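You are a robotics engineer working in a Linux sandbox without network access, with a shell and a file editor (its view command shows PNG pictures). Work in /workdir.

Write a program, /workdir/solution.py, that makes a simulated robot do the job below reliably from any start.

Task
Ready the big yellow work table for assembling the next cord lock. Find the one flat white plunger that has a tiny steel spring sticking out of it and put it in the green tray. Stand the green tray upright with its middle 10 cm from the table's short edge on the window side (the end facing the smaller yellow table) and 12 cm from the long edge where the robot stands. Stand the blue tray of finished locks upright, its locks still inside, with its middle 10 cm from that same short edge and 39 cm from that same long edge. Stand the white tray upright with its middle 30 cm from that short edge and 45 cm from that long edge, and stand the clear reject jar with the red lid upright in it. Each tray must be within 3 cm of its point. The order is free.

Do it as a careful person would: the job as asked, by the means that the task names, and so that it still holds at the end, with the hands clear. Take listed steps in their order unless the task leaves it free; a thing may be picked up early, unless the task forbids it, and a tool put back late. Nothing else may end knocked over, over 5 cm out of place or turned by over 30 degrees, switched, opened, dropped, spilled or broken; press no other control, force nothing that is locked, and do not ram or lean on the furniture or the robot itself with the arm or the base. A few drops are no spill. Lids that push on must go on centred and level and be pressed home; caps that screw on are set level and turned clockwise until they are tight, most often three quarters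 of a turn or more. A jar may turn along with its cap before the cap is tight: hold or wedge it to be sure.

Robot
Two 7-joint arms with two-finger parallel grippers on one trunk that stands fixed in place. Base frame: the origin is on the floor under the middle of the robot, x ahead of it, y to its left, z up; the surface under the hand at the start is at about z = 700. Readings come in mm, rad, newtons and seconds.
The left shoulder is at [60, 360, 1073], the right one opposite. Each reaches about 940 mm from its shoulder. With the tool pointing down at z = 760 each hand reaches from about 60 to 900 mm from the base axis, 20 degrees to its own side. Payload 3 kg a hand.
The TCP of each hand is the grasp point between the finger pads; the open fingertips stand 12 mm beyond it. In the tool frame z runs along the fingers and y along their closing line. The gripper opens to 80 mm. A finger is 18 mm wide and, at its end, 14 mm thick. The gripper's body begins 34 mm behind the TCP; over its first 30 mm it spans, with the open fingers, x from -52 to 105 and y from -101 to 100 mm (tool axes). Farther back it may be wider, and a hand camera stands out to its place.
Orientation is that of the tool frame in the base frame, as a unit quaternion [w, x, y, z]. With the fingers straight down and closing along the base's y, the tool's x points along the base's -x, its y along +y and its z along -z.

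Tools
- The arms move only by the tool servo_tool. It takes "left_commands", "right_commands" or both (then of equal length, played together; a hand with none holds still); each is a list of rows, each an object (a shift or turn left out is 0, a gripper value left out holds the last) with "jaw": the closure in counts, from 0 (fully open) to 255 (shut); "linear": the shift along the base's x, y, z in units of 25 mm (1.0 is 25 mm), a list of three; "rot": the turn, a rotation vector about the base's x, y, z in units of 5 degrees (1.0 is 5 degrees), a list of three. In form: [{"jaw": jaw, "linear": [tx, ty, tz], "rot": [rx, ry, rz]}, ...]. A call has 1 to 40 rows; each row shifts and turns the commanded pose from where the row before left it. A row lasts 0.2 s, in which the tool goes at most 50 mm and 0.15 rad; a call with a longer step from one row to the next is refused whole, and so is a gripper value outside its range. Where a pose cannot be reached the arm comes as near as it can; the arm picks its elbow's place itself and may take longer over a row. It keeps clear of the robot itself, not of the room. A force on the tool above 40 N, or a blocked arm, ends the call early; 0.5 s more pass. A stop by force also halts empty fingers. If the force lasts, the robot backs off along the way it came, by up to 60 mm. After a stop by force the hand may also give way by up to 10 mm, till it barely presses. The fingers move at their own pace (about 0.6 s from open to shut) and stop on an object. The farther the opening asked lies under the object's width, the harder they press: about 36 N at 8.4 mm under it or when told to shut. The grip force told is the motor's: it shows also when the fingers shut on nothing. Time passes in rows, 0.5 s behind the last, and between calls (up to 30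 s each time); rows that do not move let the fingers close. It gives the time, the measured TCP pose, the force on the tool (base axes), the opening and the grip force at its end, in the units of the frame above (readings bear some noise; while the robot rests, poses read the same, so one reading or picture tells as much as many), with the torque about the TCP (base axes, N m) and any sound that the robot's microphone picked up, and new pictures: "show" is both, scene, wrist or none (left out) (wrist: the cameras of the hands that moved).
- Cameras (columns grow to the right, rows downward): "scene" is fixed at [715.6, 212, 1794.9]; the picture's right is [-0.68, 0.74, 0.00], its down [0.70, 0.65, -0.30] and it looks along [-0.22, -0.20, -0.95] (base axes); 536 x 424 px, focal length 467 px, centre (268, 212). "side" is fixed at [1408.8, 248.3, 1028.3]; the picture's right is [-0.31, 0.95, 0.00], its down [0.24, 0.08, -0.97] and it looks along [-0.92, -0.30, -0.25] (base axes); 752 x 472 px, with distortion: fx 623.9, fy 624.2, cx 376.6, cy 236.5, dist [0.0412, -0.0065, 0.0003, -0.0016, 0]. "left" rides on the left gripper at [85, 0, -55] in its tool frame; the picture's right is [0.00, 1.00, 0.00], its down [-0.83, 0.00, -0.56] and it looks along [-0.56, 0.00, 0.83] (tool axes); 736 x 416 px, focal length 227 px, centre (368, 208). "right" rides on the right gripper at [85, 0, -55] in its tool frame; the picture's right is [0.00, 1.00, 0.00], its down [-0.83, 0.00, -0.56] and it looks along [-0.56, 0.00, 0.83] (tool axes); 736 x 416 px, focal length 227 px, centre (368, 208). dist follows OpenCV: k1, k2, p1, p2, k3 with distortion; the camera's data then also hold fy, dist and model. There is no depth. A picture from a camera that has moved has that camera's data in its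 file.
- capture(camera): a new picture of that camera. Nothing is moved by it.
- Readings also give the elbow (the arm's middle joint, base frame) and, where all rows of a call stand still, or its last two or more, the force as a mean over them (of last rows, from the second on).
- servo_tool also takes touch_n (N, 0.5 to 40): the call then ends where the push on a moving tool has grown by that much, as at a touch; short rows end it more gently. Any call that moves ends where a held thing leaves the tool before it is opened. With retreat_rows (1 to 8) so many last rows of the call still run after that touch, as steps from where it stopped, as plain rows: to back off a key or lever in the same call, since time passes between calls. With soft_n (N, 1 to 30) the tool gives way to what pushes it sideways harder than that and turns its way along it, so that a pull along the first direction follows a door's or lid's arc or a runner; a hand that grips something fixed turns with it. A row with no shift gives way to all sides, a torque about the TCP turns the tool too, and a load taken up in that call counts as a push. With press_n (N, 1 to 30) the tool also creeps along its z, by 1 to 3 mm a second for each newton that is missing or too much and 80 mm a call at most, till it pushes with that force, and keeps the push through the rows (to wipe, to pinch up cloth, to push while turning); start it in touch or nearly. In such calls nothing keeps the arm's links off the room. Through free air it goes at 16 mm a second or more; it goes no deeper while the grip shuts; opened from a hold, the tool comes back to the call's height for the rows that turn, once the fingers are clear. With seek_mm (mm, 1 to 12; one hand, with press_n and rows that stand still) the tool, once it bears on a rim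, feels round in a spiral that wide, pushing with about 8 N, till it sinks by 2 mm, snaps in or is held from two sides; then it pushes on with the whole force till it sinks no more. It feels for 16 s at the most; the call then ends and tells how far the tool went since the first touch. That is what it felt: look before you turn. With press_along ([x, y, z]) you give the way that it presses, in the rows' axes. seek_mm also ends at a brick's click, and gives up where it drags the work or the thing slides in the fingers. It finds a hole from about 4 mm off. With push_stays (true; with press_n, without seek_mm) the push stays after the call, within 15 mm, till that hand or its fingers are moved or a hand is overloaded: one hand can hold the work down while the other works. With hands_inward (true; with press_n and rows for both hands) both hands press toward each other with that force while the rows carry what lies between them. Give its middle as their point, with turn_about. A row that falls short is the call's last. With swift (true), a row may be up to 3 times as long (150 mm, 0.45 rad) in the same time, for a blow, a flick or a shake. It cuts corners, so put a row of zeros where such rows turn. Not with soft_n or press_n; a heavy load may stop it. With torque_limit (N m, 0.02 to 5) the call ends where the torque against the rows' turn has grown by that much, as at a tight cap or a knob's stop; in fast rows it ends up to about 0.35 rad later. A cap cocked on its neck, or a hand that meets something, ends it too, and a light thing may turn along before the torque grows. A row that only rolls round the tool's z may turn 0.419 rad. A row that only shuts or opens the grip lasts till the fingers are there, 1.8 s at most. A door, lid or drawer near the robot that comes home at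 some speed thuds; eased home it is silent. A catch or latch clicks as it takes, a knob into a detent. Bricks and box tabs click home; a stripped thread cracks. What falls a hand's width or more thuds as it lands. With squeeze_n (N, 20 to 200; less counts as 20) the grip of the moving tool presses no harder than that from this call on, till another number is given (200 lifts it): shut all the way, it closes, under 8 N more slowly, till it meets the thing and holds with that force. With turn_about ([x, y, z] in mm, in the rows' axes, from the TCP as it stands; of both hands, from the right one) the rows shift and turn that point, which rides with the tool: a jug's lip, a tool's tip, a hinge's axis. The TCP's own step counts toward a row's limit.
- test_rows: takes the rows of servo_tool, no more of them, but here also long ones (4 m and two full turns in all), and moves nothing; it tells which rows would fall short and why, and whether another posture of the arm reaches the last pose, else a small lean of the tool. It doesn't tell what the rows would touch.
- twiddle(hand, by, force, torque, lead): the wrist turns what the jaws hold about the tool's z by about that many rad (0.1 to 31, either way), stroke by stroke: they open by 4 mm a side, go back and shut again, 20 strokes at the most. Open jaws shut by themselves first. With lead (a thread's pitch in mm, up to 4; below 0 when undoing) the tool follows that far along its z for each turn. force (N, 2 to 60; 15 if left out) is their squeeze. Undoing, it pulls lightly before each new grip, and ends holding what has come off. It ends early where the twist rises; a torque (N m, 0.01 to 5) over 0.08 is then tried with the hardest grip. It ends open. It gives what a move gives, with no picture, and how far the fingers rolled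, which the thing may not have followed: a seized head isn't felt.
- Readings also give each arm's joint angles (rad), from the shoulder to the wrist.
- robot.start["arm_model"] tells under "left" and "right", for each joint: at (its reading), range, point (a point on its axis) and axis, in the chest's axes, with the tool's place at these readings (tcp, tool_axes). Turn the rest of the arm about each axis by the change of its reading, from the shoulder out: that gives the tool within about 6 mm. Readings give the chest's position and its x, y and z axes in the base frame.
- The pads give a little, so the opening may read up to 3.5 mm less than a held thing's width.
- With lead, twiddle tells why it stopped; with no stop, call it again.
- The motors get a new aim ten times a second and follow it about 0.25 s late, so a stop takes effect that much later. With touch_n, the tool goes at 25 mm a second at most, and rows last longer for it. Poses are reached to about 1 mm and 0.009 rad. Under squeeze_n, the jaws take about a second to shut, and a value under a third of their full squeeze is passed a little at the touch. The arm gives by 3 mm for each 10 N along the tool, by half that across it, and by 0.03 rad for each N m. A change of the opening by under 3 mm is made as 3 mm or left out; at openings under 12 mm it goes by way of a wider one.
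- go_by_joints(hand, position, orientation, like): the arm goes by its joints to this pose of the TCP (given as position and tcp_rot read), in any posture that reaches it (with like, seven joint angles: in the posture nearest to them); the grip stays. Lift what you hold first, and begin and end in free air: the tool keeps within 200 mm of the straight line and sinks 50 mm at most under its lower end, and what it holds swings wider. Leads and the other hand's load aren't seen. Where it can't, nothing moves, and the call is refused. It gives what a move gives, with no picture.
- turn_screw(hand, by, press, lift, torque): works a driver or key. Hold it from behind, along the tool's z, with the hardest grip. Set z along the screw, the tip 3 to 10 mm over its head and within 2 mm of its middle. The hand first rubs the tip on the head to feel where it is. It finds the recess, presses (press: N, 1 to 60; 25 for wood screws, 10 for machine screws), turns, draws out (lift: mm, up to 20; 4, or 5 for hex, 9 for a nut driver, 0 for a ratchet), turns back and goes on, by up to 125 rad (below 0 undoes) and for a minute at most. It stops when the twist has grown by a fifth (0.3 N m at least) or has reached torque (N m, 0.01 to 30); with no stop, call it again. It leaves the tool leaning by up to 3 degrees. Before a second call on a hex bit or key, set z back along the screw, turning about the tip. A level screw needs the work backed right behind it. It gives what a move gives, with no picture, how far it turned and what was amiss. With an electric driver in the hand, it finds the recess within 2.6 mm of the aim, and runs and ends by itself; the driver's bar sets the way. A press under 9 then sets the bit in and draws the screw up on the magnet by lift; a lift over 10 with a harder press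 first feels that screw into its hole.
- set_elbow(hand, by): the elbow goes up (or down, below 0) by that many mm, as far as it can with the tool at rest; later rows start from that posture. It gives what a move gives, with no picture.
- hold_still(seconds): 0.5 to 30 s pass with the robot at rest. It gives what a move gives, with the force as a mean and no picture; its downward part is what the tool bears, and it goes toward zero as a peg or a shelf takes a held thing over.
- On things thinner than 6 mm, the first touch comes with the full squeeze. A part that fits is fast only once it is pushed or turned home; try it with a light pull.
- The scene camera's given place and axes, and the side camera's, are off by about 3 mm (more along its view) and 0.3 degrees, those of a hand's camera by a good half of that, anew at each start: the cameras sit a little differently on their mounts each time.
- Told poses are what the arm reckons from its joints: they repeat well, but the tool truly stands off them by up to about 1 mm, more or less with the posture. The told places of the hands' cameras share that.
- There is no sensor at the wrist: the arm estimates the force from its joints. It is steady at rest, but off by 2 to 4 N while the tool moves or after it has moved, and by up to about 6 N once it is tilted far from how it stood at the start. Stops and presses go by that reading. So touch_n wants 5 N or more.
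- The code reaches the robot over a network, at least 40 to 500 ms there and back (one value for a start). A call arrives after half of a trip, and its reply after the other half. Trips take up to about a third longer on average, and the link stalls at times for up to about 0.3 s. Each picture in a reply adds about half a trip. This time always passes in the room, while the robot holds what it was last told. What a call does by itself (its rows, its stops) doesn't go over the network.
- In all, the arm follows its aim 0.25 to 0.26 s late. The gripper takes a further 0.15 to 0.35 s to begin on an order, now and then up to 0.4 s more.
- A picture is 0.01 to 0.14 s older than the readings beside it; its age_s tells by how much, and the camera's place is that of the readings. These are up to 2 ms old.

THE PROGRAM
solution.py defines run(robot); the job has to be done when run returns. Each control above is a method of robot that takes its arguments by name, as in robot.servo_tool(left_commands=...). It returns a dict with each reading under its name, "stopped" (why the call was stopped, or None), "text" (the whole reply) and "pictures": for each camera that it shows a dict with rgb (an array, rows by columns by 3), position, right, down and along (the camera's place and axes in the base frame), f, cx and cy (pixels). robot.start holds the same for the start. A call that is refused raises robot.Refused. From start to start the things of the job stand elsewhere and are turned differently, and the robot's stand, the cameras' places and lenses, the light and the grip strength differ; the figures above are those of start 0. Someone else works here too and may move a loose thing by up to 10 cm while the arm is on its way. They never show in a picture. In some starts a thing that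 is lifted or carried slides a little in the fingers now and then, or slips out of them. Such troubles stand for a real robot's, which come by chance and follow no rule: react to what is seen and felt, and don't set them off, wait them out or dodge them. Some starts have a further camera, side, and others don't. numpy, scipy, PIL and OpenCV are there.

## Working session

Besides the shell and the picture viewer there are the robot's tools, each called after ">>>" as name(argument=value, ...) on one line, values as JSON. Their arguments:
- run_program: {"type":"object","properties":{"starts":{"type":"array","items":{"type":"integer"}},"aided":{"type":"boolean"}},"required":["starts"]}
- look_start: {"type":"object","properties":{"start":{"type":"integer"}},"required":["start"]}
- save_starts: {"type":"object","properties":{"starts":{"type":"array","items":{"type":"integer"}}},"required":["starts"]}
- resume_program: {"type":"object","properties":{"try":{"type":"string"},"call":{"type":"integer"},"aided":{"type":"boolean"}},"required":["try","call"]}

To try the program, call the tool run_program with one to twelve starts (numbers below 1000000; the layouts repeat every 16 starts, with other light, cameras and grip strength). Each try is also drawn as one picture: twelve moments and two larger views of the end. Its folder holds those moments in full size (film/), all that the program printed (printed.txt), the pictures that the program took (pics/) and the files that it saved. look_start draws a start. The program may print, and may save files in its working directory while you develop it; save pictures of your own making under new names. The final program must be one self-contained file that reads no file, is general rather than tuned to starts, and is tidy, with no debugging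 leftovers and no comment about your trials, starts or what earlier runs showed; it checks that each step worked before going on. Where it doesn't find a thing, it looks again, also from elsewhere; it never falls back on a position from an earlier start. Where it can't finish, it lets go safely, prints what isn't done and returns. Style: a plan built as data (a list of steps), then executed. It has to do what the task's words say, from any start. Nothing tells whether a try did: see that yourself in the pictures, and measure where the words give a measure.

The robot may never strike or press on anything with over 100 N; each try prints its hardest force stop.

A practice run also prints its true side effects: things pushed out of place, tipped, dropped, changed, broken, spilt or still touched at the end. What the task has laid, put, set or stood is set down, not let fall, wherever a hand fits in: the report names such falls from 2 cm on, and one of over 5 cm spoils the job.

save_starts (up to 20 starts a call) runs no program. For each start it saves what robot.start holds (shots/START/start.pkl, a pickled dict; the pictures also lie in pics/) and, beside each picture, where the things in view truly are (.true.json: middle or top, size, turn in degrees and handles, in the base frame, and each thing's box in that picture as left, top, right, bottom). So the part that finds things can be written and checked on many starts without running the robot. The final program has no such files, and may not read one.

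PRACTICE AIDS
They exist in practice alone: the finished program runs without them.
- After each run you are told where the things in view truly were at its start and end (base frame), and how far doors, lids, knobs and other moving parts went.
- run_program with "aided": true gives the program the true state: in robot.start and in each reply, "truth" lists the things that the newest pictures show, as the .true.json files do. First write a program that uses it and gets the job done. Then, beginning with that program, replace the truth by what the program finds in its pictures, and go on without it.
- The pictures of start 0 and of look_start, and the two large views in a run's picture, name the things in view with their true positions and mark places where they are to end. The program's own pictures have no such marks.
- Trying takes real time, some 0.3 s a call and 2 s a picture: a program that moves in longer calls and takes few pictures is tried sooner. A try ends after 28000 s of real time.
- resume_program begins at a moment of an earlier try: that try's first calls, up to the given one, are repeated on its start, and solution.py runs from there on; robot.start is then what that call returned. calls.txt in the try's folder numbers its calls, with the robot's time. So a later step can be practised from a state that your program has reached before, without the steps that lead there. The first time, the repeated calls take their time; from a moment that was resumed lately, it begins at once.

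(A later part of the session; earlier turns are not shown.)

```bash
cd /workdir; cp solution.py dev/good_v4.py; cat dev/s2_view.py dev/s3_plunger.py
```

```text
# ---------------------------------------------------------------------------- pictures

class View:
    """One picture with its camera, its colour masks and the pixels that the robot leaves free."""

    def __init__(self, camera, picture, reading):
        self.position = np.array(picture["position"], float)
        self.axes = np.array([picture["right"], picture["down"], picture["along"]], float)
        self.focal = picture["f"]
        self.centre = np.array([picture["cx"], picture["cy"]]) - 0.5
        self.rgb = np.asarray(picture["rgb"], np.float32)
        self.clear = np.ones(self.rgb.shape[:2], bool)
        for hand in HANDS:
            (self._hide_gripper if hand == camera else self._hide_arm)(hand, reading)
        self.colour = self._colours()

    def project(self, points):
        """Pixels of points; those behind the camera fall outside the picture."""
        local = (points - self.position) @ self.axes.T
        pixels = self.centre + self.focal * local[..., :2] / np.maximum(local[..., 2:], 1.0)
        return np.where(local[..., 2:] > 1.0, np.clip(pixels, -9e3, 9e3), -9e3).astype(np.float32)

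    def sample(self, image, points):
        """The image's values at a raster of points, zero outside the picture."""
        return cv2.remap(image.astype(np.float32), self.project(points), None, cv2.INTER_LINEAR)

    def sees(self, points):
        return self.sample(self.clear, points) > 0.99

    def hide(self, points):
        """Leave out the part of the picture that a convex body covers."""
        hull = np.rint(cv2.convexHull(self.project(points))).astype(np.int32)
        self.clear = cv2.fillConvexPoly(self.clear.astype(np.uint8), hull, 0) > 0

    def _rays(self, step):
        rows, columns = np.indices(self.rgb.shape[:2])[:, ::step, ::step]
        local = (np.stack([columns, rows], -1) - self.centre) / self.focal
        rays = at_height(local, 1.0) @ self.axes
        return rays / np.linalg.norm(rays, axis=-1, keepdims=True)

    def _hide_arm(self, hand, reading):
        tcp, axes = tool_pose(reading, hand)
        chain = np.array([SHOULDER[hand] - 300 * UP, SHOULDER[hand], reading[hand + "_elbow"],
                          tcp - 240 * axes[:, 2], tcp - 70 * axes[:, 2]])
        balls = np.linspace(chain[:-1], chain[1:], 7).reshape(-1, 3) - self.position
        misses = np.sum(balls ** 2, -1) - np.maximum(self._rays(4) @ balls.T, 0) ** 2
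        free = (misses.min(-1) > 115 ** 2).astype(np.uint8)
        self.clear &= cv2.resize(free, self.clear.shape[::-1], interpolation=cv2.INTER_NEAREST) > 0

    def _hide_gripper(self, hand, reading):
        tcp, axes = tool_pose(reading, hand)
        gap = reading[hand + "_width"] / 2
        section = [(gap - 2, 13.5), (gap + 15, 13.5), (gap + 32, -30), (gap + 32, -45), (gap - 2, -45)]
        for side in (-1, 1):
            self.hide(tcp + np.array([(x, side * y, z) for x in (-11, 11) for y, z in section]) @ axes.T)
        self.clear[int(self.project(tcp + axes @ [22.0, 0.0, -32.0])[1]):] = False

    def _colours(self):
        """Masks by hue and saturation; the table's own colour sets the scale for white."""
        hue, saturation, value = cv2.split(cv2.cvtColor(cv2.GaussianBlur(self.rgb, (0, 0), 0.6), cv2.COLOR_RGB2HSV))
        yellow = (hue > 24) & (hue < 58)
        wood = yellow & (saturation > 0.5) & (value > 50) & self.clear
        if wood.sum() < 500:
            raise Trouble("a picture shows no table")
        self.table_rgb = np.median(self.rgb[wood], axis=0)
        full, bright = np.median(saturation[wood]), np.median(value[wood])
        tinted = (saturation > 0.25) & (value > 25)
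        table = yellow & (saturation > 0.58 * full) & (value > 0.25 * bright)
        return {
            "table": table,
            "lit table": table & (value > 0.62 * bright),
            "white": (saturation <= 0.55 * full) & (value > 0.5 * bright) & ((saturation < 0.25) | (hue < 60)),
            "green": tinted & (hue > 75) & (hue < 170),
            "blue": tinted & (hue > 185) & (hue < 235),
            "purple": tinted & (hue > 250) & (hue < 320),
            "red": (saturation > 0.42) & (value > 0.3 * bright) & ((hue < 19) | (hue > 340)),
        }


def share(views, colour, points):
    """For a raster of points: the share of the views that show a colour there, and how many see it.

    Steep views count most, as grazing ones catch the window's glare.
    """
    total = weights = count = 0
    for view in views:
        seen = view.sees(points)
        sight = view.position - points
        weight = seen * (sight[..., 2] / np.linalg.norm(sight, axis=-1)) ** 3
        total = total + weight * view.sample(view.colour[colour], points)
        weights, count = weights + weight, count + seen
    return total / np.maximum(weights, 1e-6), count


class Table:
    """The table top's edges, measured in pictures."""

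    def __init__(self, views):
        grid = Grid((-100, -1500), (1400, 1500), 3.0)
        wood, count = share(views, "lit table", at_height(grid.xy, TABLE_Z))
        wood = cv2.morphologyEx((wood > 0.8).astype(np.uint8), cv2.MORPH_OPEN, disc(3))
        labels, number = ndimage.label(wood)
        if not number:
            raise Trouble("the table is not in view")
        top = labels == 1 + np.argmax(np.bincount(labels.ravel())[1:])
        top = ndimage.binary_fill_holes(top)
        border = grid.xy[top & ~ndimage.binary_erosion(top) & ndimage.binary_erosion(count > 0, iterations=3)]

        def straightness(angle):
            local = np.rint(turned(border, -angle) / grid.cell).astype(int)
            return sum(np.sum(np.convolve(np.bincount(c - c.min()), [1, 2, 1]) ** 2.0) for c in local.T)

        angle = max(np.arange(-45, 45, 0.1), key=straightness)
        sides = []
        for quarter in range(4):
            normal = unit(angle + 90 * quarter)
            offsets = border @ normal
            outer = offsets[offsets > np.percentile(grid.xy[top] @ normal, 85)]
            if not len(outer):
                outer = np.array([np.max(grid.xy[top] @ normal)])
            support = np.sum(np.abs(outer[:, None] - outer) < 5, axis=1)
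            line = outer[np.abs(outer - outer[np.argmax(support)]) < 5]
            sides.append((normal, line.mean(), len(line) * grid.cell))
        self.sides = [side[:2] for side in sides]

        # The window end is the short edge that has the smaller yellow table beyond it.
        first = int(sides[0][1] + sides[2][1] < sides[1][1] + sides[3][1])
        others = grid.xy[(wood > 0) & ~top & (count > 1)]
        end = max((first, first + 2), key=lambda k: np.sum(others @ sides[k][0] > sides[k][1] + 100) - sides[k][1])
        # The front edge is the worker's: seen from there the window end lies to the left.
        self.end, self.front = sides[end], sides[(end + 1) % 4]
        if min(self.end[2], self.front[2]) < 250:
            raise Trouble("too little of the table's edges is in view")
        self.yaw = bearing(-self.front[0])

    def point(self, from_end, from_front):
        return self.end[0] * (self.end[1] - from_end) + self.front[0] * (self.front[1] - from_front)

    def inset(self, xy):
        """How far points lie inside the table's edges."""
        return np.min([offset - xy @ normal for normal, offset in self.sides], axis=0)


def match_top(shape, views, grid, allowed, z):
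    """Where in the grid a shape's top matches best: its colour along the rim, none round it."""
    colour, count = share(views, shape.colour, at_height(grid.xy, z))
    signed = (2 * colour - 1) * (count > 0)
    patch = Grid.about((0, 0), np.hypot(shape.length, shape.width) / 2 + 14, grid.cell).xy
    best = Place(None, 0.0, -np.inf)
    for yaw in np.arange(0, 180, 180 if shape.corner * 2 == shape.length else 6):
        distance = box_distance(turned(patch, -yaw), *shape[:3])
        rim, around = (distance < -2) & (distance > -18), (distance > 2) & (distance < 12)
        score = np.where(allowed, correlate(signed, rim / rim.sum() - around / around.sum()) / 2, -1)
        peak = np.unravel_index(np.argmax(score), grid.shape)
        if score[peak] > best.score:
            best = Place(grid.xy[peak], yaw, float(score[peak]))
    return best


def fit_top(shape, views, place, z):
    """Fit a shape's top outline to the colour's edges; the score is the share of it that agrees.

    The top's height is fitted too, as a camera's small error in height tells at close range.
    """
    points, normals = outline(shape)
    xy, yaw, score = np.array(place.xy, float), place.yaw, 0.0
    for reach in (12.0, 8.0, 5.0, 4.0):
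        offsets = np.arange(-reach, reach + 0.1, 0.5)
        spoke, normal = turned(points, yaw), turned(normals, yaw)
        probes = at_height((xy + spoke)[:, None] + offsets[:, None] * normal[:, None], z)
        slopes = np.column_stack([normal, spoke[:, 0] * normal[:, 1] - spoke[:, 1] * normal[:, 0]])
        rows, gaps, weights, expected = [], [], [], 0
        for view in views:
            # Where the outer wall faces the camera, the colour's edge is not the top's.
            toward = np.sum(normal * (view.position[:2] - xy - spoke), -1) / (view.position[2] - z)
            usable = view.sees(probes).all(1) & (toward < (0.2 if shape.length > shape.width else 0.05))
            profile = view.sample(view.colour[shape.colour], probes)
            edge = usable & (profile[:, :2].mean(1) > 0.7) & (profile[:, -2:].mean(1) < 0.3)
            rows.append(np.column_stack([slopes, -toward])[edge])
            gaps.append(profile[edge].sum(1) * 0.5 - reach - 0.25)
            weights.append(np.full(edge.sum(), view.focal / (view.position[2] - z)))
            expected += usable.sum()
        rows, gaps, weights = np.concatenate(rows), np.concatenate(gaps), np.concatenate(weights)
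        if len(gaps) < 8:
            return Place(xy, yaw, 0.0)
        step = np.zeros(4)
        for _ in range(6):
            weight = weights / weights.max() / (1 + ((gaps - rows @ step) / (reach / 3)) ** 2)
            step = np.linalg.solve(rows.T * weight @ rows + np.diag([0.2, 0.2, 200, 12]), rows.T * weight @ gaps)
        xy, yaw, z = xy + step[:2], yaw + np.degrees(step[2]), z + step[3]
        score = np.sum(np.abs(gaps - rows @ step) < 3) / max(expected, 0.4 * len(points))
    return Place(xy, yaw, float(score))


def find(name, views, grid, allowed, raised=0.0):
    """The place of a tray or of the jar within the allowed cells, or None."""
    shape = SHAPES[name]
    z = TABLE_Z + shape.height + raised
    rough = match_top(shape, views, grid, allowed, z)
    if rough.score < 0.3:
        return None
    place = fit_top(shape, views, rough, z)
    sure = place.score > 0.65 if len(views) == 1 else rough.score > 0.62
    return place if sure else None


def scene_error(scene, hand_views, places):
    """By how much the far scene camera misplaces things, judged by the hands' cameras."""
    errors = []
    for name, place in places.items():
        shape = SHAPES[name]
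        far, near = (fit_top(shape, views, place, TABLE_Z + shape.height) for views in ([scene], hand_views))
        if min(far.score, near.score) > 0.6:
            errors.append(far.xy - near.xy)
    return np.median(errors, axis=0) if errors else np.zeros(2)


def body_points(name, place, margin):
    """Points round the top and the foot of a tray or of the jar."""
    shape = SHAPES[name]
    points, normals = outline(shape, 10.0)
    rim = place.xy + turned(points + normals * (margin + JAR_BULGE * (name == "jar")), place.yaw)
    return np.vstack([at_height(rim, TABLE_Z), at_height(rim, TABLE_Z + shape.height)])


def white_area(view, name, place):
    """How much white lies on a tray's floor, in square mm."""
    length, width = SHAPES[name][:2]
    floor = Grid((10 - length / 2, 10 - width / 2), (length / 2 - 10, width / 2 - 10), 1.0).xy
    points = at_height(place.xy + turned(floor, place.yaw), TABLE_Z + TRAY_FLOOR + 5)
    white = view.sample(view.colour["white"], points) * view.sees(points) > 0.5
    white &= box_distance(floor, length - 20, width - 20, 12) < 0
    return float(cv2.morphologyEx(white.astype(np.uint8), cv2.MORPH_OPEN, disc(1.5)).sum())


def plunger_face(points):
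    """How white a plunger's top is at points of its own frame: x along it, the spring toward -y."""
    x, y = np.abs(points[..., 0]), points[..., 1]
    body = box_distance(points - [0, 1], 18.2, 12.2, 2.5)
    holes = 2.0 - np.hypot(x - 5, y + 1)
    slot = np.minimum(1.5 - x, -y)
    face = np.clip(0.5 - np.maximum(body, holes), 0, 1)
    return face * (1 - 0.5 * np.clip(0.5 + slot, 0, 1))


def spring_plungers(view, table):
    """The plungers in a close view, best first; the score tells how plainly a spring sticks out."""
    z = TABLE_Z + PLUNGER_HEIGHT
    height = view.position[2] - z
    # Blue beyond the table's own share of it marks white plastic and steel, in light or shade.
    pale = view.rgb[..., 2] - view.rgb[..., 0] * view.table_rgb[2] / view.table_rgb[0]
    grid = Grid.about(view.position[:2] + view.axes[2, :2] * 0.7 * height, 1.3 * height, 0.7)
    flat = view.sample(pale, at_height(grid.xy, z))
    usable = view.sees(at_height(grid.xy, z)) & (table.inset(grid.xy) > -10)
    usable = cv2.erode(usable.astype(np.uint8), disc(11 / grid.cell)) > 0

    patch = Grid.about((0, 0), 11, grid.cell).xy
    window = np.linalg.norm(patch, axis=-1) < 11
    mean = correlate(flat, window / window.sum())
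    spread = np.sqrt(np.maximum(correlate(flat ** 2, window / window.sum()) - mean ** 2, 15 ** 2))
    match, yaws = np.zeros(grid.shape), np.zeros(grid.shape)
    for yaw in range(0, 360, 10):
        face = plunger_face(turned(patch, -yaw))
        face = window * (face - face[window].mean()) / face[window].std() / window.sum()
        score = correlate(flat, face) / spread
        yaws[score > match] = yaw
        match = np.maximum(match, score)
    peaks = usable & (match > 0.6) & (match == ndimage.maximum_filter(match, 11))

    patch = Grid.about((0, 0), 11, 0.5).xy
    window = box_distance(patch - [0, 1], 22, 16, 4) < 0
    face = plunger_face(patch)[window]
    stub = Grid((-5, -11.5), (5, -8), 0.5).xy

    def paleness(points, pose):
        return view.sample(pale, at_height(pose[:2] + turned(points, pose[2]), z))

    def misfit(pose):
        return -np.corrcoef(paleness(patch, pose)[window], face)[0, 1]

    found = []
    for xy, yaw in zip(grid.xy[peaks], yaws[peaks]):
        start = np.append(xy, yaw)
        simplex = np.vstack([start, start + np.diag([0.7, 0.7, 5.0])])
        fit = minimize(misfit, start, method="Nelder-Mead", options={"initial_simplex": simplex, "maxfev": 60})
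        white = np.median(paleness(patch, fit.x)[window][face > 0.9])
        across = paleness(stub, fit.x) / max(white, 1.0)
        flanks = max(across[:5].mean(), across[-5:].mean(), 0.04) - 0.04
        ridge = min(np.percentile(across[8:13].max(0), 25), 0.5) - 2.5 * flanks
        if -fit.fun > 0.75:
            found.append(Place(fit.x[:2], fit.x[2], float(ridge)))
    return sorted(found, key=lambda place: -place.score)
```

```bash
cd /workdir; cat dev/s4_plan.py
```

```text
# ---------------------------------------------------------------------------- the arms' reach
# A hand's pose is [x, y, z, yaw, lean x, lean y]. The camera faces along the yaw and the fingers
# close across it; the lean is the way and the angle by which they point off straight down.

YAW_MIDDLE = {"left": -45.0, "right": 45.0}   # middle of the last joint's range, from the arm's bearing
PARKED = {"left": np.array([330.0, 380, 1100, -15, 0, 0]), "right": np.array([330.0, -380, 1100, 15, 0, 0])}
OVER_TABLE = {"left": np.array([560.0, 230, 1100, 0, 0, 0]), "right": np.array([560.0, -230, 1100, 0, 0, 0])}
FREE_Z = TABLE_Z + 190.0                      # above this a hand clears all that it passes


def tool_axes(poses):
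    flat = np.reshape(poses, (-1, 6))
    lean = Rotation.from_rotvec(np.radians(flat[:, [5, 4, 3]]) * [1, -1, 0])
    yaw = Rotation.from_rotvec(np.radians(flat[:, 3:4]) * UP)
    return ((lean * yaw).as_matrix() * [-1, 1, -1]).reshape(np.shape(poses)[:-1] + (3, 3))


def arm_bearing(hand, xy):
    return np.degrees(np.arctan2(xy[..., 1] - SHOULDER[hand][1], xy[..., 0] - SHOULDER[hand][0]))


def wrist_yaw(hand, xy, yaw):
    """The same heading, counted so that it lies in the last joint's range."""
    middle = arm_bearing(hand, xy) + YAW_MIDDLE[hand]
    return middle + wrap(yaw - middle)


def wrist_span(hand, poses):
    """Distance from shoulder to wrist, and the angle of the wrist joint with the elbow up."""
    upper_arm, forearm = 326.6, 392.8
    along = tool_axes(poses)[..., 2]
    to_flange = poses[..., :3] - 207 * along - SHOULDER[hand]
    axial = np.sum(to_flange * along, -1)
    radial = np.linalg.norm(to_flange - axial[..., None] * along, axis=-1) - 88
    span = np.hypot(axial, radial)
    corner = np.arccos(np.clip((forearm ** 2 + span ** 2 - upper_arm ** 2) / (2 * forearm * span), -1, 1))
    return span, 77.9 - np.degrees(np.arctan2(axial, radial) + corner)


def reach_margin(hand, poses):
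    """How far poses stay from the arm's limits, about in mm; below zero they are out of reach."""
    span, wrist = wrist_span(hand, poses)
    twist = np.abs(poses[..., 3] - arm_bearing(hand, poses) - YAW_MIDDLE[hand])
    return np.min([714 - span, span - 218, 3 * (wrist + 30), 2 * (154 - twist)], axis=0)


def elbow_up(hand, pose):
    """Rough joint angles for a pose, with the elbow straight above the line from shoulder to wrist."""
    outward, mirror = arm_bearing(hand, pose), 1 if hand == "right" else -1
    return np.radians([mirror * outward, 20, 0, 115, 0, 45, mirror * (outward - pose[3])]).tolist()


def along_tool(pose, distance):
    return pose + np.append(distance * tool_axes(pose)[:, 2], np.zeros(3))


def raised(pose, height):
    return pose + [0, 0, height, 0, 0, 0]


def swing(hand, start, end):
    """Poses from one pose to another by way of free air, in an arc round the shoulder."""
    if np.linalg.norm(end[:2] - start[:2]) < 20 and np.abs(end[3:] - start[3:]).max() < 15:
        return end[None]
    corners = np.array([start, raised(start, max(FREE_Z - start[2], 0)), raised(end, max(FREE_Z - end[2], 0)), end])
    corners[:, :2] = np.column_stack([np.linalg.norm(corners[:, :2] - SHOULDER[hand][:2], axis=1),
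                                      arm_bearing(hand, corners)])
    poses = np.vstack([np.linspace(corners[k], corners[k + 1], n + 1)[1:] for k, n in enumerate((2, 6, 2))])
    outward = unit(poses[:, 1]).T
    poses[:, :2] = SHOULDER[hand][:2] + poses[:, :1] * outward
    for _ in range(30):
        span = wrist_span(hand, poses[:-1])[0]
        poses[:-1, :2] += 5.0 * ((span < 226) * 1.0 - (span > 716))[:, None] * outward[:-1]
    return poses


def looking_poses(hands, xy, height):
    """(hand, pose) pairs that show a point of the table from a camera this high, steep ones first.

    For a far point the hand turns round, which brings its camera farther out.
    """
    facing = [(0, ahead, np.clip(np.degrees(np.arctan(ahead)) - 22, 0, 30)) for ahead in np.arange(0.22, 1.5, 0.08)]
    for (turn, ahead, lean), hand in itertools.product(facing[:4] + [(180, 0.0, 20), (180, 0.2, 30)] + facing[4:], hands):
        outward = arm_bearing(hand, xy)
        pose = np.array([*(xy - ahead * height * unit(outward)), TABLE_Z + height,
                         wrist_yaw(hand, xy, outward + turn), *(lean * unit(outward))])
        pose[:3] -= tool_axes(pose) @ CAMERA_IN_TOOL
        if reach_margin(hand, pose) > 5:
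            yield hand, pose


# ---------------------------------------------------------------------------- grasps and routes

MAP = Grid((-200, -1100), (1400, 1100), 5.0)
HEIGHT_OF = {"small parts": 25.0, "red": 45.0, "purple": 105.0}   # of what is not part of the job
HAND_BODY = np.vstack([at_height(Grid((-35, -105), (35, 105), 10).xy.reshape(-1, 2), -34.0),
                       at_height(Grid((-52, -30), (108, 30), 10).xy.reshape(-1, 2), -45.0)])

# How far back the hand stops for a last look, and how far a thing's middle keeps from the table's edge.
HOVER = {"plunger": 55.0, "jar": 85.0, "green tray": 75.0, "blue tray": 75.0, "white tray": 75.0}
EDGE_ROOM = {"plunger": 35.0, "jar": 55.0, "green tray": 80.0, "blue tray": 85.0, "white tray": 75.0}
CLEARANCE = {"plunger": 8.0, "jar": 17.0}   # over what a thing is carried across; the jar may slide a little
EASY_REACH = {"plunger": 765.0, "green tray": 820.0, "blue tray": 820.0, "white tray": 820.0}   # from a shoulder

# A hold says how the hand stands to the thing's middle, with offset and lean in the hand's heading.
Hold = namedtuple("Hold", "hand offset z lean opening")
Grasp = namedtuple("Grasp", "hold yaw cost")
# A route has the hand's poses, at which of them the thing could be set down, and the space it sweeps.
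Route = namedtuple("Route", "grasp poses rests swept arrives cost")
# A goal is reached within `slack` of `xy`, best with the hand's yaw at `yaw` plus whole `period`s.
Goal = namedtuple("Goal", "xy slack yaw period into")


def clutter_heights(views, table):
    """Heights over the table of whatever the views show besides bare table top."""
    wood, count = share(views, "table", at_height(MAP.xy, TABLE_Z + 6))
    on_table = table.inset(MAP.xy) > 8
    covered = ((wood < 0.5) & (count > 0) & on_table).astype(np.uint8)
    heights = HEIGHT_OF["small parts"] * cv2.morphologyEx(covered, cv2.MORPH_OPEN, np.ones((2, 2), np.uint8))
    for colour, level in (("red", 42.0), ("purple", 72.0)):
        labels, number = ndimage.label((share(views, colour, at_height(MAP.xy, TABLE_Z + level))[0] > 0.5) & on_table)
        for label in range(1, number + 1):
            cells = np.argwhere(labels == label)[:, ::-1].astype(np.int32)
            if len(cells) > 40:
                solid = cv2.fillConvexPoly(np.zeros(MAP.shape, np.uint8), cv2.convexHull(cells), 1)
                heights = np.maximum(heights, HEIGHT_OF[colour] * cv2.dilate(solid, disc(level / 35)))
    return heights


def footprint(name, place, points):
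    """Signed distance of plane points from a thing's outline."""
    size = SHAPES[name][:3] if name in SHAPES else (18, 26, 6)
    return box_distance(turned(points - place.xy, -place.yaw), *size) - JAR_BULGE * (name == "jar")


def hand_poses(hold, xy, yaw, lift=0.0):
    """The hand's poses with the held thing's middle at xy."""
    xy = np.asarray(xy, float)
    rest = np.broadcast_to([hold.z + lift, yaw, *turned(hold.lean, yaw)], xy.shape[:-1] + (4,))
    return np.concatenate([xy + turned(hold.offset, yaw), rest], -1)


def hand_points(hold):
    """The hand's underside about the thing's middle, in the hand's heading, as heights over the table."""
    tips = [(x, side * (hold.opening / 2 + y), z) for x in (-9, 0, 9) for side in (-1, 1)
            for y, z in ((0, 12), (7, 12), (14, 12), (24, -12))]
    pose = hand_poses(hold, (0, 0), 0)
    return pose[:3] - TABLE_Z * UP + np.vstack([HAND_BODY, tips]) @ tool_axes(pose).T


def lift_needed(heights, points, xy, yaw):
    """How far a body of points must rise at each xy to clear the heights; below zero it is clear."""
    i, j = MAP.index(xy)
    di, dj = np.rint(turned(points[:, :2], yaw) / MAP.cell).astype(int).T
    under = heights.take((i * MAP.shape[1] + j)[..., None] + di * MAP.shape[1] + dj, mode="clip")
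    return np.where(under > 0, under - points[:, 2].astype(np.float32), -50).max(-1)


def tray_grasps(name, place):
    """One finger inside a wall and one outside, leaning as the wall does."""
    shape, depth = SHAPES[name], 6.0
    for hand in HANDS:
        for wall in range(4):
            to_wall = shape[wall % 2] / 2 - TRAY_LIP - 1.5 - depth * np.tan(np.radians(TRAY_DRAFT))
            for side in (-1, 1):
                for pitch, shift in ((0, 0), (15, -20), (-22, 20)):
                    hold = Hold(hand, (shift, -side * to_wall), TABLE_Z + shape.height - depth,
                                (pitch, side * TRAY_DRAFT), 28.0)
                    yaw = wrist_yaw(hand, place.xy, place.yaw + 90 * wall + 90 * side)
                    yield Grasp(hold, yaw, 30.0 * abs(pitch) + 60.0 * (wall % 2 == 0))


def jar_grasps(place, raised_by):
    """Across the body below the lid, as low as the hand's palm allows."""
    lid = SHAPES["jar"]
    for hand in HANDS:
        for pitch in (0, 10, -10):
            cos, sin = unit(abs(pitch))
            z = TABLE_Z + raised_by + lid.height - (30 - lid.corner * sin) / cos
            for yaw in range(0, 360, 15):
                yield Grasp(Hold(hand, (0, 0), z, (pitch, 0), 80.0), wrist_yaw(hand, place.xy, yaw), 30.0 * abs(pitch))


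def plunger_grasps(place, view, table):
    """End to end, with the fingers where the view shows the least in their way."""
    patch = Grid.about((0, 0), 32, 0.5).xy
    points = at_height(place.xy + turned(patch, place.yaw), TABLE_Z + PLUNGER_HEIGHT)
    others = (view.sample(view.colour["table"], points) < 0.5) & view.sees(points)
    others &= (table.inset(points[..., :2]) > 8) & (np.abs(patch[..., 0]) > 11.5)

    def crowding(option):
        opening, shift = option
        under = (np.abs(patch[..., 0]) < opening / 2 + 16) & (np.abs(patch[..., 1] - 1 - shift) < 11)
        return 0.25 * np.sum(others & under) + 3 * abs(shift) + 4 * (30 - opening)

    opening, shift = min(((o, s) for o in (30, 27, 24) for s in (0, -2, 2, -4, 4)), key=crowding)
    for hand in HANDS:
        for side in (-1, 1):
            for pitch in (0, 10, -10, 20, -20, -30):
                cos, sin = unit(pitch)
                pinch = 12 * sin - np.sign(pitch) * (9 * cos - cos / max(abs(sin), 1 / 9))
                hold = Hold(hand, (side * (1 + shift) - pinch, 0), TABLE_Z + 12 * cos + 9 * abs(sin) + 1,
                            (pitch, 0), opening)
                yield Grasp(hold, wrist_yaw(hand, place.xy, place.yaw + 90 * side), 50.0 * abs(pitch))


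class Router:
    """Finds low ways over the table for one held thing, in steps of place and of the hand's yaw.

    It is given three maps of heights: of what stays, of what could be set aside, and of the tray
    that receives the thing.
    """

    STEP, TURN = 15.0, 15.0
    LOWEST = 12.0     # a thing is carried this high over bare table
    DETOUR = 2500.0   # what stopping short of the goal is worth, in mm of free way
    TOKEN = 17.0      # setting a thing aside is worth as much as lifting over this height

    def __init__(self, name, place, goal, table, maps, resting_cost):
        self.name, self.place, self.goal, self.table = name, place, goal, table
        self.clearance = CLEARANCE.get(name, 10.0)
        self.fixed, loose, receiver = (cv2.dilate(heights.astype(np.float32), disc(2)) for heights in maps)
        self.solid = np.max([self.fixed, receiver, loose], axis=0)
        self.yielding = np.max([self.fixed, receiver, np.minimum(loose, self.TOKEN + 10 - self.clearance)], axis=0)
        low = np.array([150.0, -800.0])
        self.grid = Grid(low + (goal.xy - low) % self.STEP, (1050, 800), self.STEP)
        self.yaws = wrap(goal.yaw, self.TURN) + np.arange(-300, 301, self.TURN)
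        self.resting_cost = resting_cost(self.grid.xy)
        self.fields = {}

    def routes(self, grasps):
        """Routes for those grasps that fit, cheapest first; dear grasps are worked out only when needed."""
        found = []
        for grasp in sorted(filter(self._fits, grasps), key=lambda grasp: grasp.cost):
            while found and found[0].cost < 2 * grasp.cost:
                yield found.pop(0)
            route = self._route(grasp)
            if route:
                found = sorted(found + [route], key=lambda route: route.cost)
        yield from found

    def _fits(self, grasp):
        """Whether the arm reaches the grasp and the hand has room; only the plunger is taken from among small parts."""
        pose = hand_poses(grasp.hold, self.place.xy, grasp.yaw)
        points = hand_points(grasp.hold)
        heights = self.solid * (self.solid > HEIGHT_OF["small parts"]) if self.name == "plunger" else self.solid
        return (reach_margin(grasp.hold.hand, np.array([pose, along_tool(pose, -HOVER[self.name])])).min() > 0
                and points[:, 2].min() > 0 and lift_needed(heights, points, self.place.xy, grasp.yaw) < -1)

    def _load(self, grasp):
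        """The underside of hand and thing together."""
        patch = Grid.about((0, 0), 90, 10.0).xy.reshape(-1, 2)
        own = Place(np.zeros(2), self.place.yaw - grasp.yaw, 0)
        return np.vstack([at_height(patch[footprint(self.name, own, patch) < 6], 0.0), hand_points(grasp.hold)])

    def _field(self, grasp):
        """For every node, the cost of the best way on to a resting place and the next node on it."""
        hold, load, grid, goal = grasp.hold, self._load(grasp), self.grid, self.goal
        shape = self.yaws.shape + grid.shape
        toll, finish = np.full(shape, np.inf), np.full(shape, np.inf)
        inset = self.table.inset(grid.xy)
        off_goal = np.linalg.norm(grid.xy - goal.xy, axis=-1)
        overhang = np.maximum(EDGE_ROOM[self.name] - inset, 0)
        for k, yaw in enumerate(self.yaws):
            margin = np.minimum(*(reach_margin(hold.hand, hand_poses(hold, grid.xy, yaw, lift)) for lift in (0, 50)))
            open_ = (margin > 0) & (inset > 0)
            if not open_.any():
                continue
            lift = np.full(grid.shape, -50.0)
            lift[open_] = lift_needed(self.yielding, load, grid.xy[open_], yaw)
            above = np.maximum(lift + self.clearance - self.LOWEST, 0)
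            strain = np.maximum(25 - margin, 0)
            cost = 1 + (above / 10) ** 2 + ndimage.gaussian_filter(above, 1.4) / 5 + strain / 10 + overhang / 6
            toll[k][open_] = cost[open_]

            askew = 6 * abs(wrap(yaw - goal.yaw, goal.period)) + 10 * strain
            roomy = open_ & ndimage.binary_erosion(lift < -2) & (overhang == 0)
            roomy[roomy] = lift_needed(self.solid, load, grid.xy[roomy], yaw) < -2
            finish[k][roomy] = (self.DETOUR + self.resting_cost + askew)[roomy]
            there = open_ & (off_goal <= goal.slack)
            there[there] = lift_needed(self.fixed, load, grid.xy[there], yaw) < -2
            finish[k][there] = (1 + 40 * off_goal + askew)[there]

        nodes = np.arange(toll.size).reshape(shape)
        ends = np.isfinite(finish)
        links = [(nodes[ends], np.full(ends.sum(), toll.size), finish[ends])]
        for move in ((1, 0, 0), (0, 1, 0), (0, 0, 1), (0, 1, 1), (0, 1, -1)):
            here = tuple(slice(max(-m, 0), n - max(m, 0)) for m, n in zip(move, shape))
            there = tuple(slice(max(m, 0), n - max(-m, 0)) for m, n in zip(move, shape))
            cost = (toll[here] + toll[there]) / 2 * self.STEP * np.linalg.norm(move)
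            links.append(tuple(part[np.isfinite(cost)] for part in (nodes[here], nodes[there], cost)))
        first, second, cost = map(np.concatenate, zip(*links))
        graph = coo_matrix((cost, (first, second)), shape=(toll.size + 1,) * 2).tocsr()
        remaining, onward = dijkstra(graph, directed=False, indices=toll.size, return_predecessors=True)
        return remaining[:-1].reshape(shape), onward

    def _route(self, grasp):
        hold = grasp.hold
        if hold not in self.fields:
            self.fields[hold] = self._field(grasp)
        remaining, onward = self.fields[hold]
        start = np.array([(grasp.yaw - self.yaws[0]) / self.TURN, *((self.place.xy - self.grid.low) / self.STEP)])
        around = np.clip(np.floor(start).astype(int) + np.argwhere(np.ones((2, 2, 2))), 0, np.array(remaining.shape) - 1)
        node = min(np.ravel_multi_index(around.T, remaining.shape), key=remaining.take)
        cost = remaining.take(node)
        if not np.isfinite(cost):
            return None
        path = [start]
        while node != remaining.size:
            path.append(np.unravel_index(node, remaining.shape))
            node = onward[node]
        path = np.array(path, float)
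        for _ in range(3):
            path[1:-1] = (path[:-2] + 2 * path[1:-1] + path[2:]) / 4
        yaws, places = self.yaws[0] + path[:, 0] * self.TURN, self.grid.low + path[:, 1:] * self.STEP

        load = self._load(grasp)
        needed = np.array([lift_needed(self.solid, load, xy, yaw) for xy, yaw in zip(places, yaws)])
        rests = (needed < -1) & (self.table.inset(places) > EDGE_ROOM[self.name] - 15)
        swept = np.vstack([at_height(xy + turned(load[:, :2], yaw), load[:, 2] + self.LOWEST)
                           for xy, yaw in zip(places, yaws)])
        lifts = ndimage.maximum_filter1d(np.maximum(needed + self.clearance, self.LOWEST), 3)
        steps = np.arange(len(lifts))
        lifts = np.max(lifts - 12.0 * np.abs(steps[:, None] - steps), axis=1)
        poses = np.array([hand_poses(hold, *state) for state in zip(places, yaws, lifts)])
        strain = max(25 - reach_margin(hold.hand, hand_poses(hold, self.place.xy, grasp.yaw)), 0)
        twist = abs(grasp.yaw - arm_bearing(hold.hand, self.place.xy))
        arrives = np.linalg.norm(places[-1] - self.goal.xy) <= self.goal.slack + 1e-6
        return Route(grasp, poses, rests, swept, arrives, cost + grasp.cost + 10 * strain + 0.5 * twist)


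def arm_points(hand, pose):
    """The underside of wrist and forearm, which come low when the hand leans far out."""
    along = tool_axes(pose)[:, 2]
    flange = pose[:3] - 207 * along
    aside = np.cross(along, np.cross(SHOULDER[hand] - flange, along))
    wrist = flange + 88 * aside / np.linalg.norm(aside)
    palm = pose[:3] + at_height(Grid((-40, -100), (40, 100), 20).xy.reshape(-1, 2), -85.0) @ tool_axes(pose).T
    spine = np.vstack([np.linspace(pose[:3] - 130 * along, flange, 3), np.linspace(wrist, SHOULDER[hand], 15)[:8]])
    ring = Grid.about((0, 0), 100, 20.0).xy.reshape(-1, 2)
    ring = ring[np.linalg.norm(ring, axis=1) <= 100]
    belly = at_height(ring, -65 * np.sqrt(1 - np.sum(ring ** 2, axis=1) / 110 ** 2))
    return np.vstack([palm, (spine[:, None] + belly).reshape(-1, 3)]) - TABLE_Z * UP


def fingertip_hold(name, place, hand, yaw, tilt, side, way):
    """One tip of the open hand on the plunger's top, or behind a tray's rim on the side toward `way`; or None."""
    lean = (-tilt, -2.0 * side)
    axes = tool_axes(np.array([0, 0, 0, 0, *lean]))
    tip = axes @ [-9.0, 47.0 * side, 12.0]
    if name == "plunger":
        return Hold(hand, tuple(-tip[:2]), TABLE_Z + PLUNGER_HEIGHT - tip[2], lean, 80.0)
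    depth = 10.0
    finger = np.array([(x, y, z) for x in (-9, 9) for y in (40, 57) for z in range(12, -25, -4)])
    fingers = [(finger * [1, sign, 1]) @ axes.T - tip for sign in (side, -side)]
    inner, outer = (turned(points[points[:, 2] < depth + 4, :2], yaw) for points in fingers)
    for distance in np.arange(70.0, 0.0, -2.0):
        spot = place.xy + distance * unit(way)
        if footprint(name, place, spot + inner).max() < -8 and footprint(name, place, spot + outer).min() > 5:
            offset = distance * unit(way - yaw) - tip[:2]
            return Hold(hand, tuple(offset), TABLE_Z + SHAPES[name].height - depth - tip[2], lean, 80.0)
    return None


def drag_routes(name, place, table, fixed, loose):
    """Straight ways to draw a far thing nearer, cheapest first: one fingertip gets farther than a grasp."""
    hand = min(HANDS, key=lambda hand: np.linalg.norm(place.xy - SHOULDER[hand][:2]))
    outward = arm_bearing(hand, place.xy)
    fixed = np.where(fixed > HEIGHT_OF["small parts"], fixed, 0.75 * fixed)   # the palm may pass close over these
    fixed, loose = (cv2.dilate(heights.astype(np.float32), disc(1)) for heights in (fixed, loose))
    patch = Grid.about((0, 0), 100, 5.0).xy.reshape(-1, 2)
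    thing = at_height(patch[footprint(name, place, place.xy + patch) < (3 if name == "plunger" else 12)], 0.0)
    routes = []
    for tilt, askew, side, veer in itertools.product((25, 33, 40, 50), (0, -18, 18, -35, 35), (-1, 1), range(-60, 61, 10)):
        yaw, way = wrist_yaw(hand, place.xy, outward + 180 + askew), outward + 180 + veer
        hold = fingertip_hold(name, place, hand, yaw, tilt, side, way)
        places = place.xy + np.arange(0, 131, 10.0)[:, None] * unit(way)
        poses = hold and hand_poses(hold, places, yaw)
        if not hold or reach_margin(hand, poses[0]) < -2:
            continue
        fingers = hand_points(hold)
        load = np.vstack([thing, at_height(turned(fingers[:, :2], yaw), fingers[:, 2]),
                          arm_points(hand, poses[0]) - at_height(place.xy, 0.0)])
        free = (lift_needed(fixed, load, places, 0.0) < 0) & (reach_margin(hand, poses) >= -2)
        free &= table.inset(places) > min(table.inset(place.xy), EDGE_ROOM[name]) - 1
        too_far = np.maximum(np.linalg.norm(places - SHOULDER[hand][:2], axis=1) - EASY_REACH[name], 0)
        hindered = np.maximum.accumulate(lift_needed(loose, load, places, 0.0) >= 0)
        cost = np.where(np.minimum.accumulate(free) & (too_far < too_far[0] - 20),
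                        20 * too_far + 1500 * hindered + np.linalg.norm(places - place.xy, axis=1), np.inf)
        last = np.argmin(cost)
        if np.isfinite(cost[last]):
            swept = (at_height(places[:last + 1], 0.0)[:, None] + load).reshape(-1, 3)
            strain = max(8 - reach_margin(hand, poses[0]), 0)
            routes.append(Route(Grasp(hold, yaw, 0.0), poses[[0, last]], None, swept, False,
                                cost[last] + 10 * tilt + 2 * abs(askew) + 3 * abs(veer) + 40 * strain))
    return sorted(routes, key=lambda route: route.cost)
```

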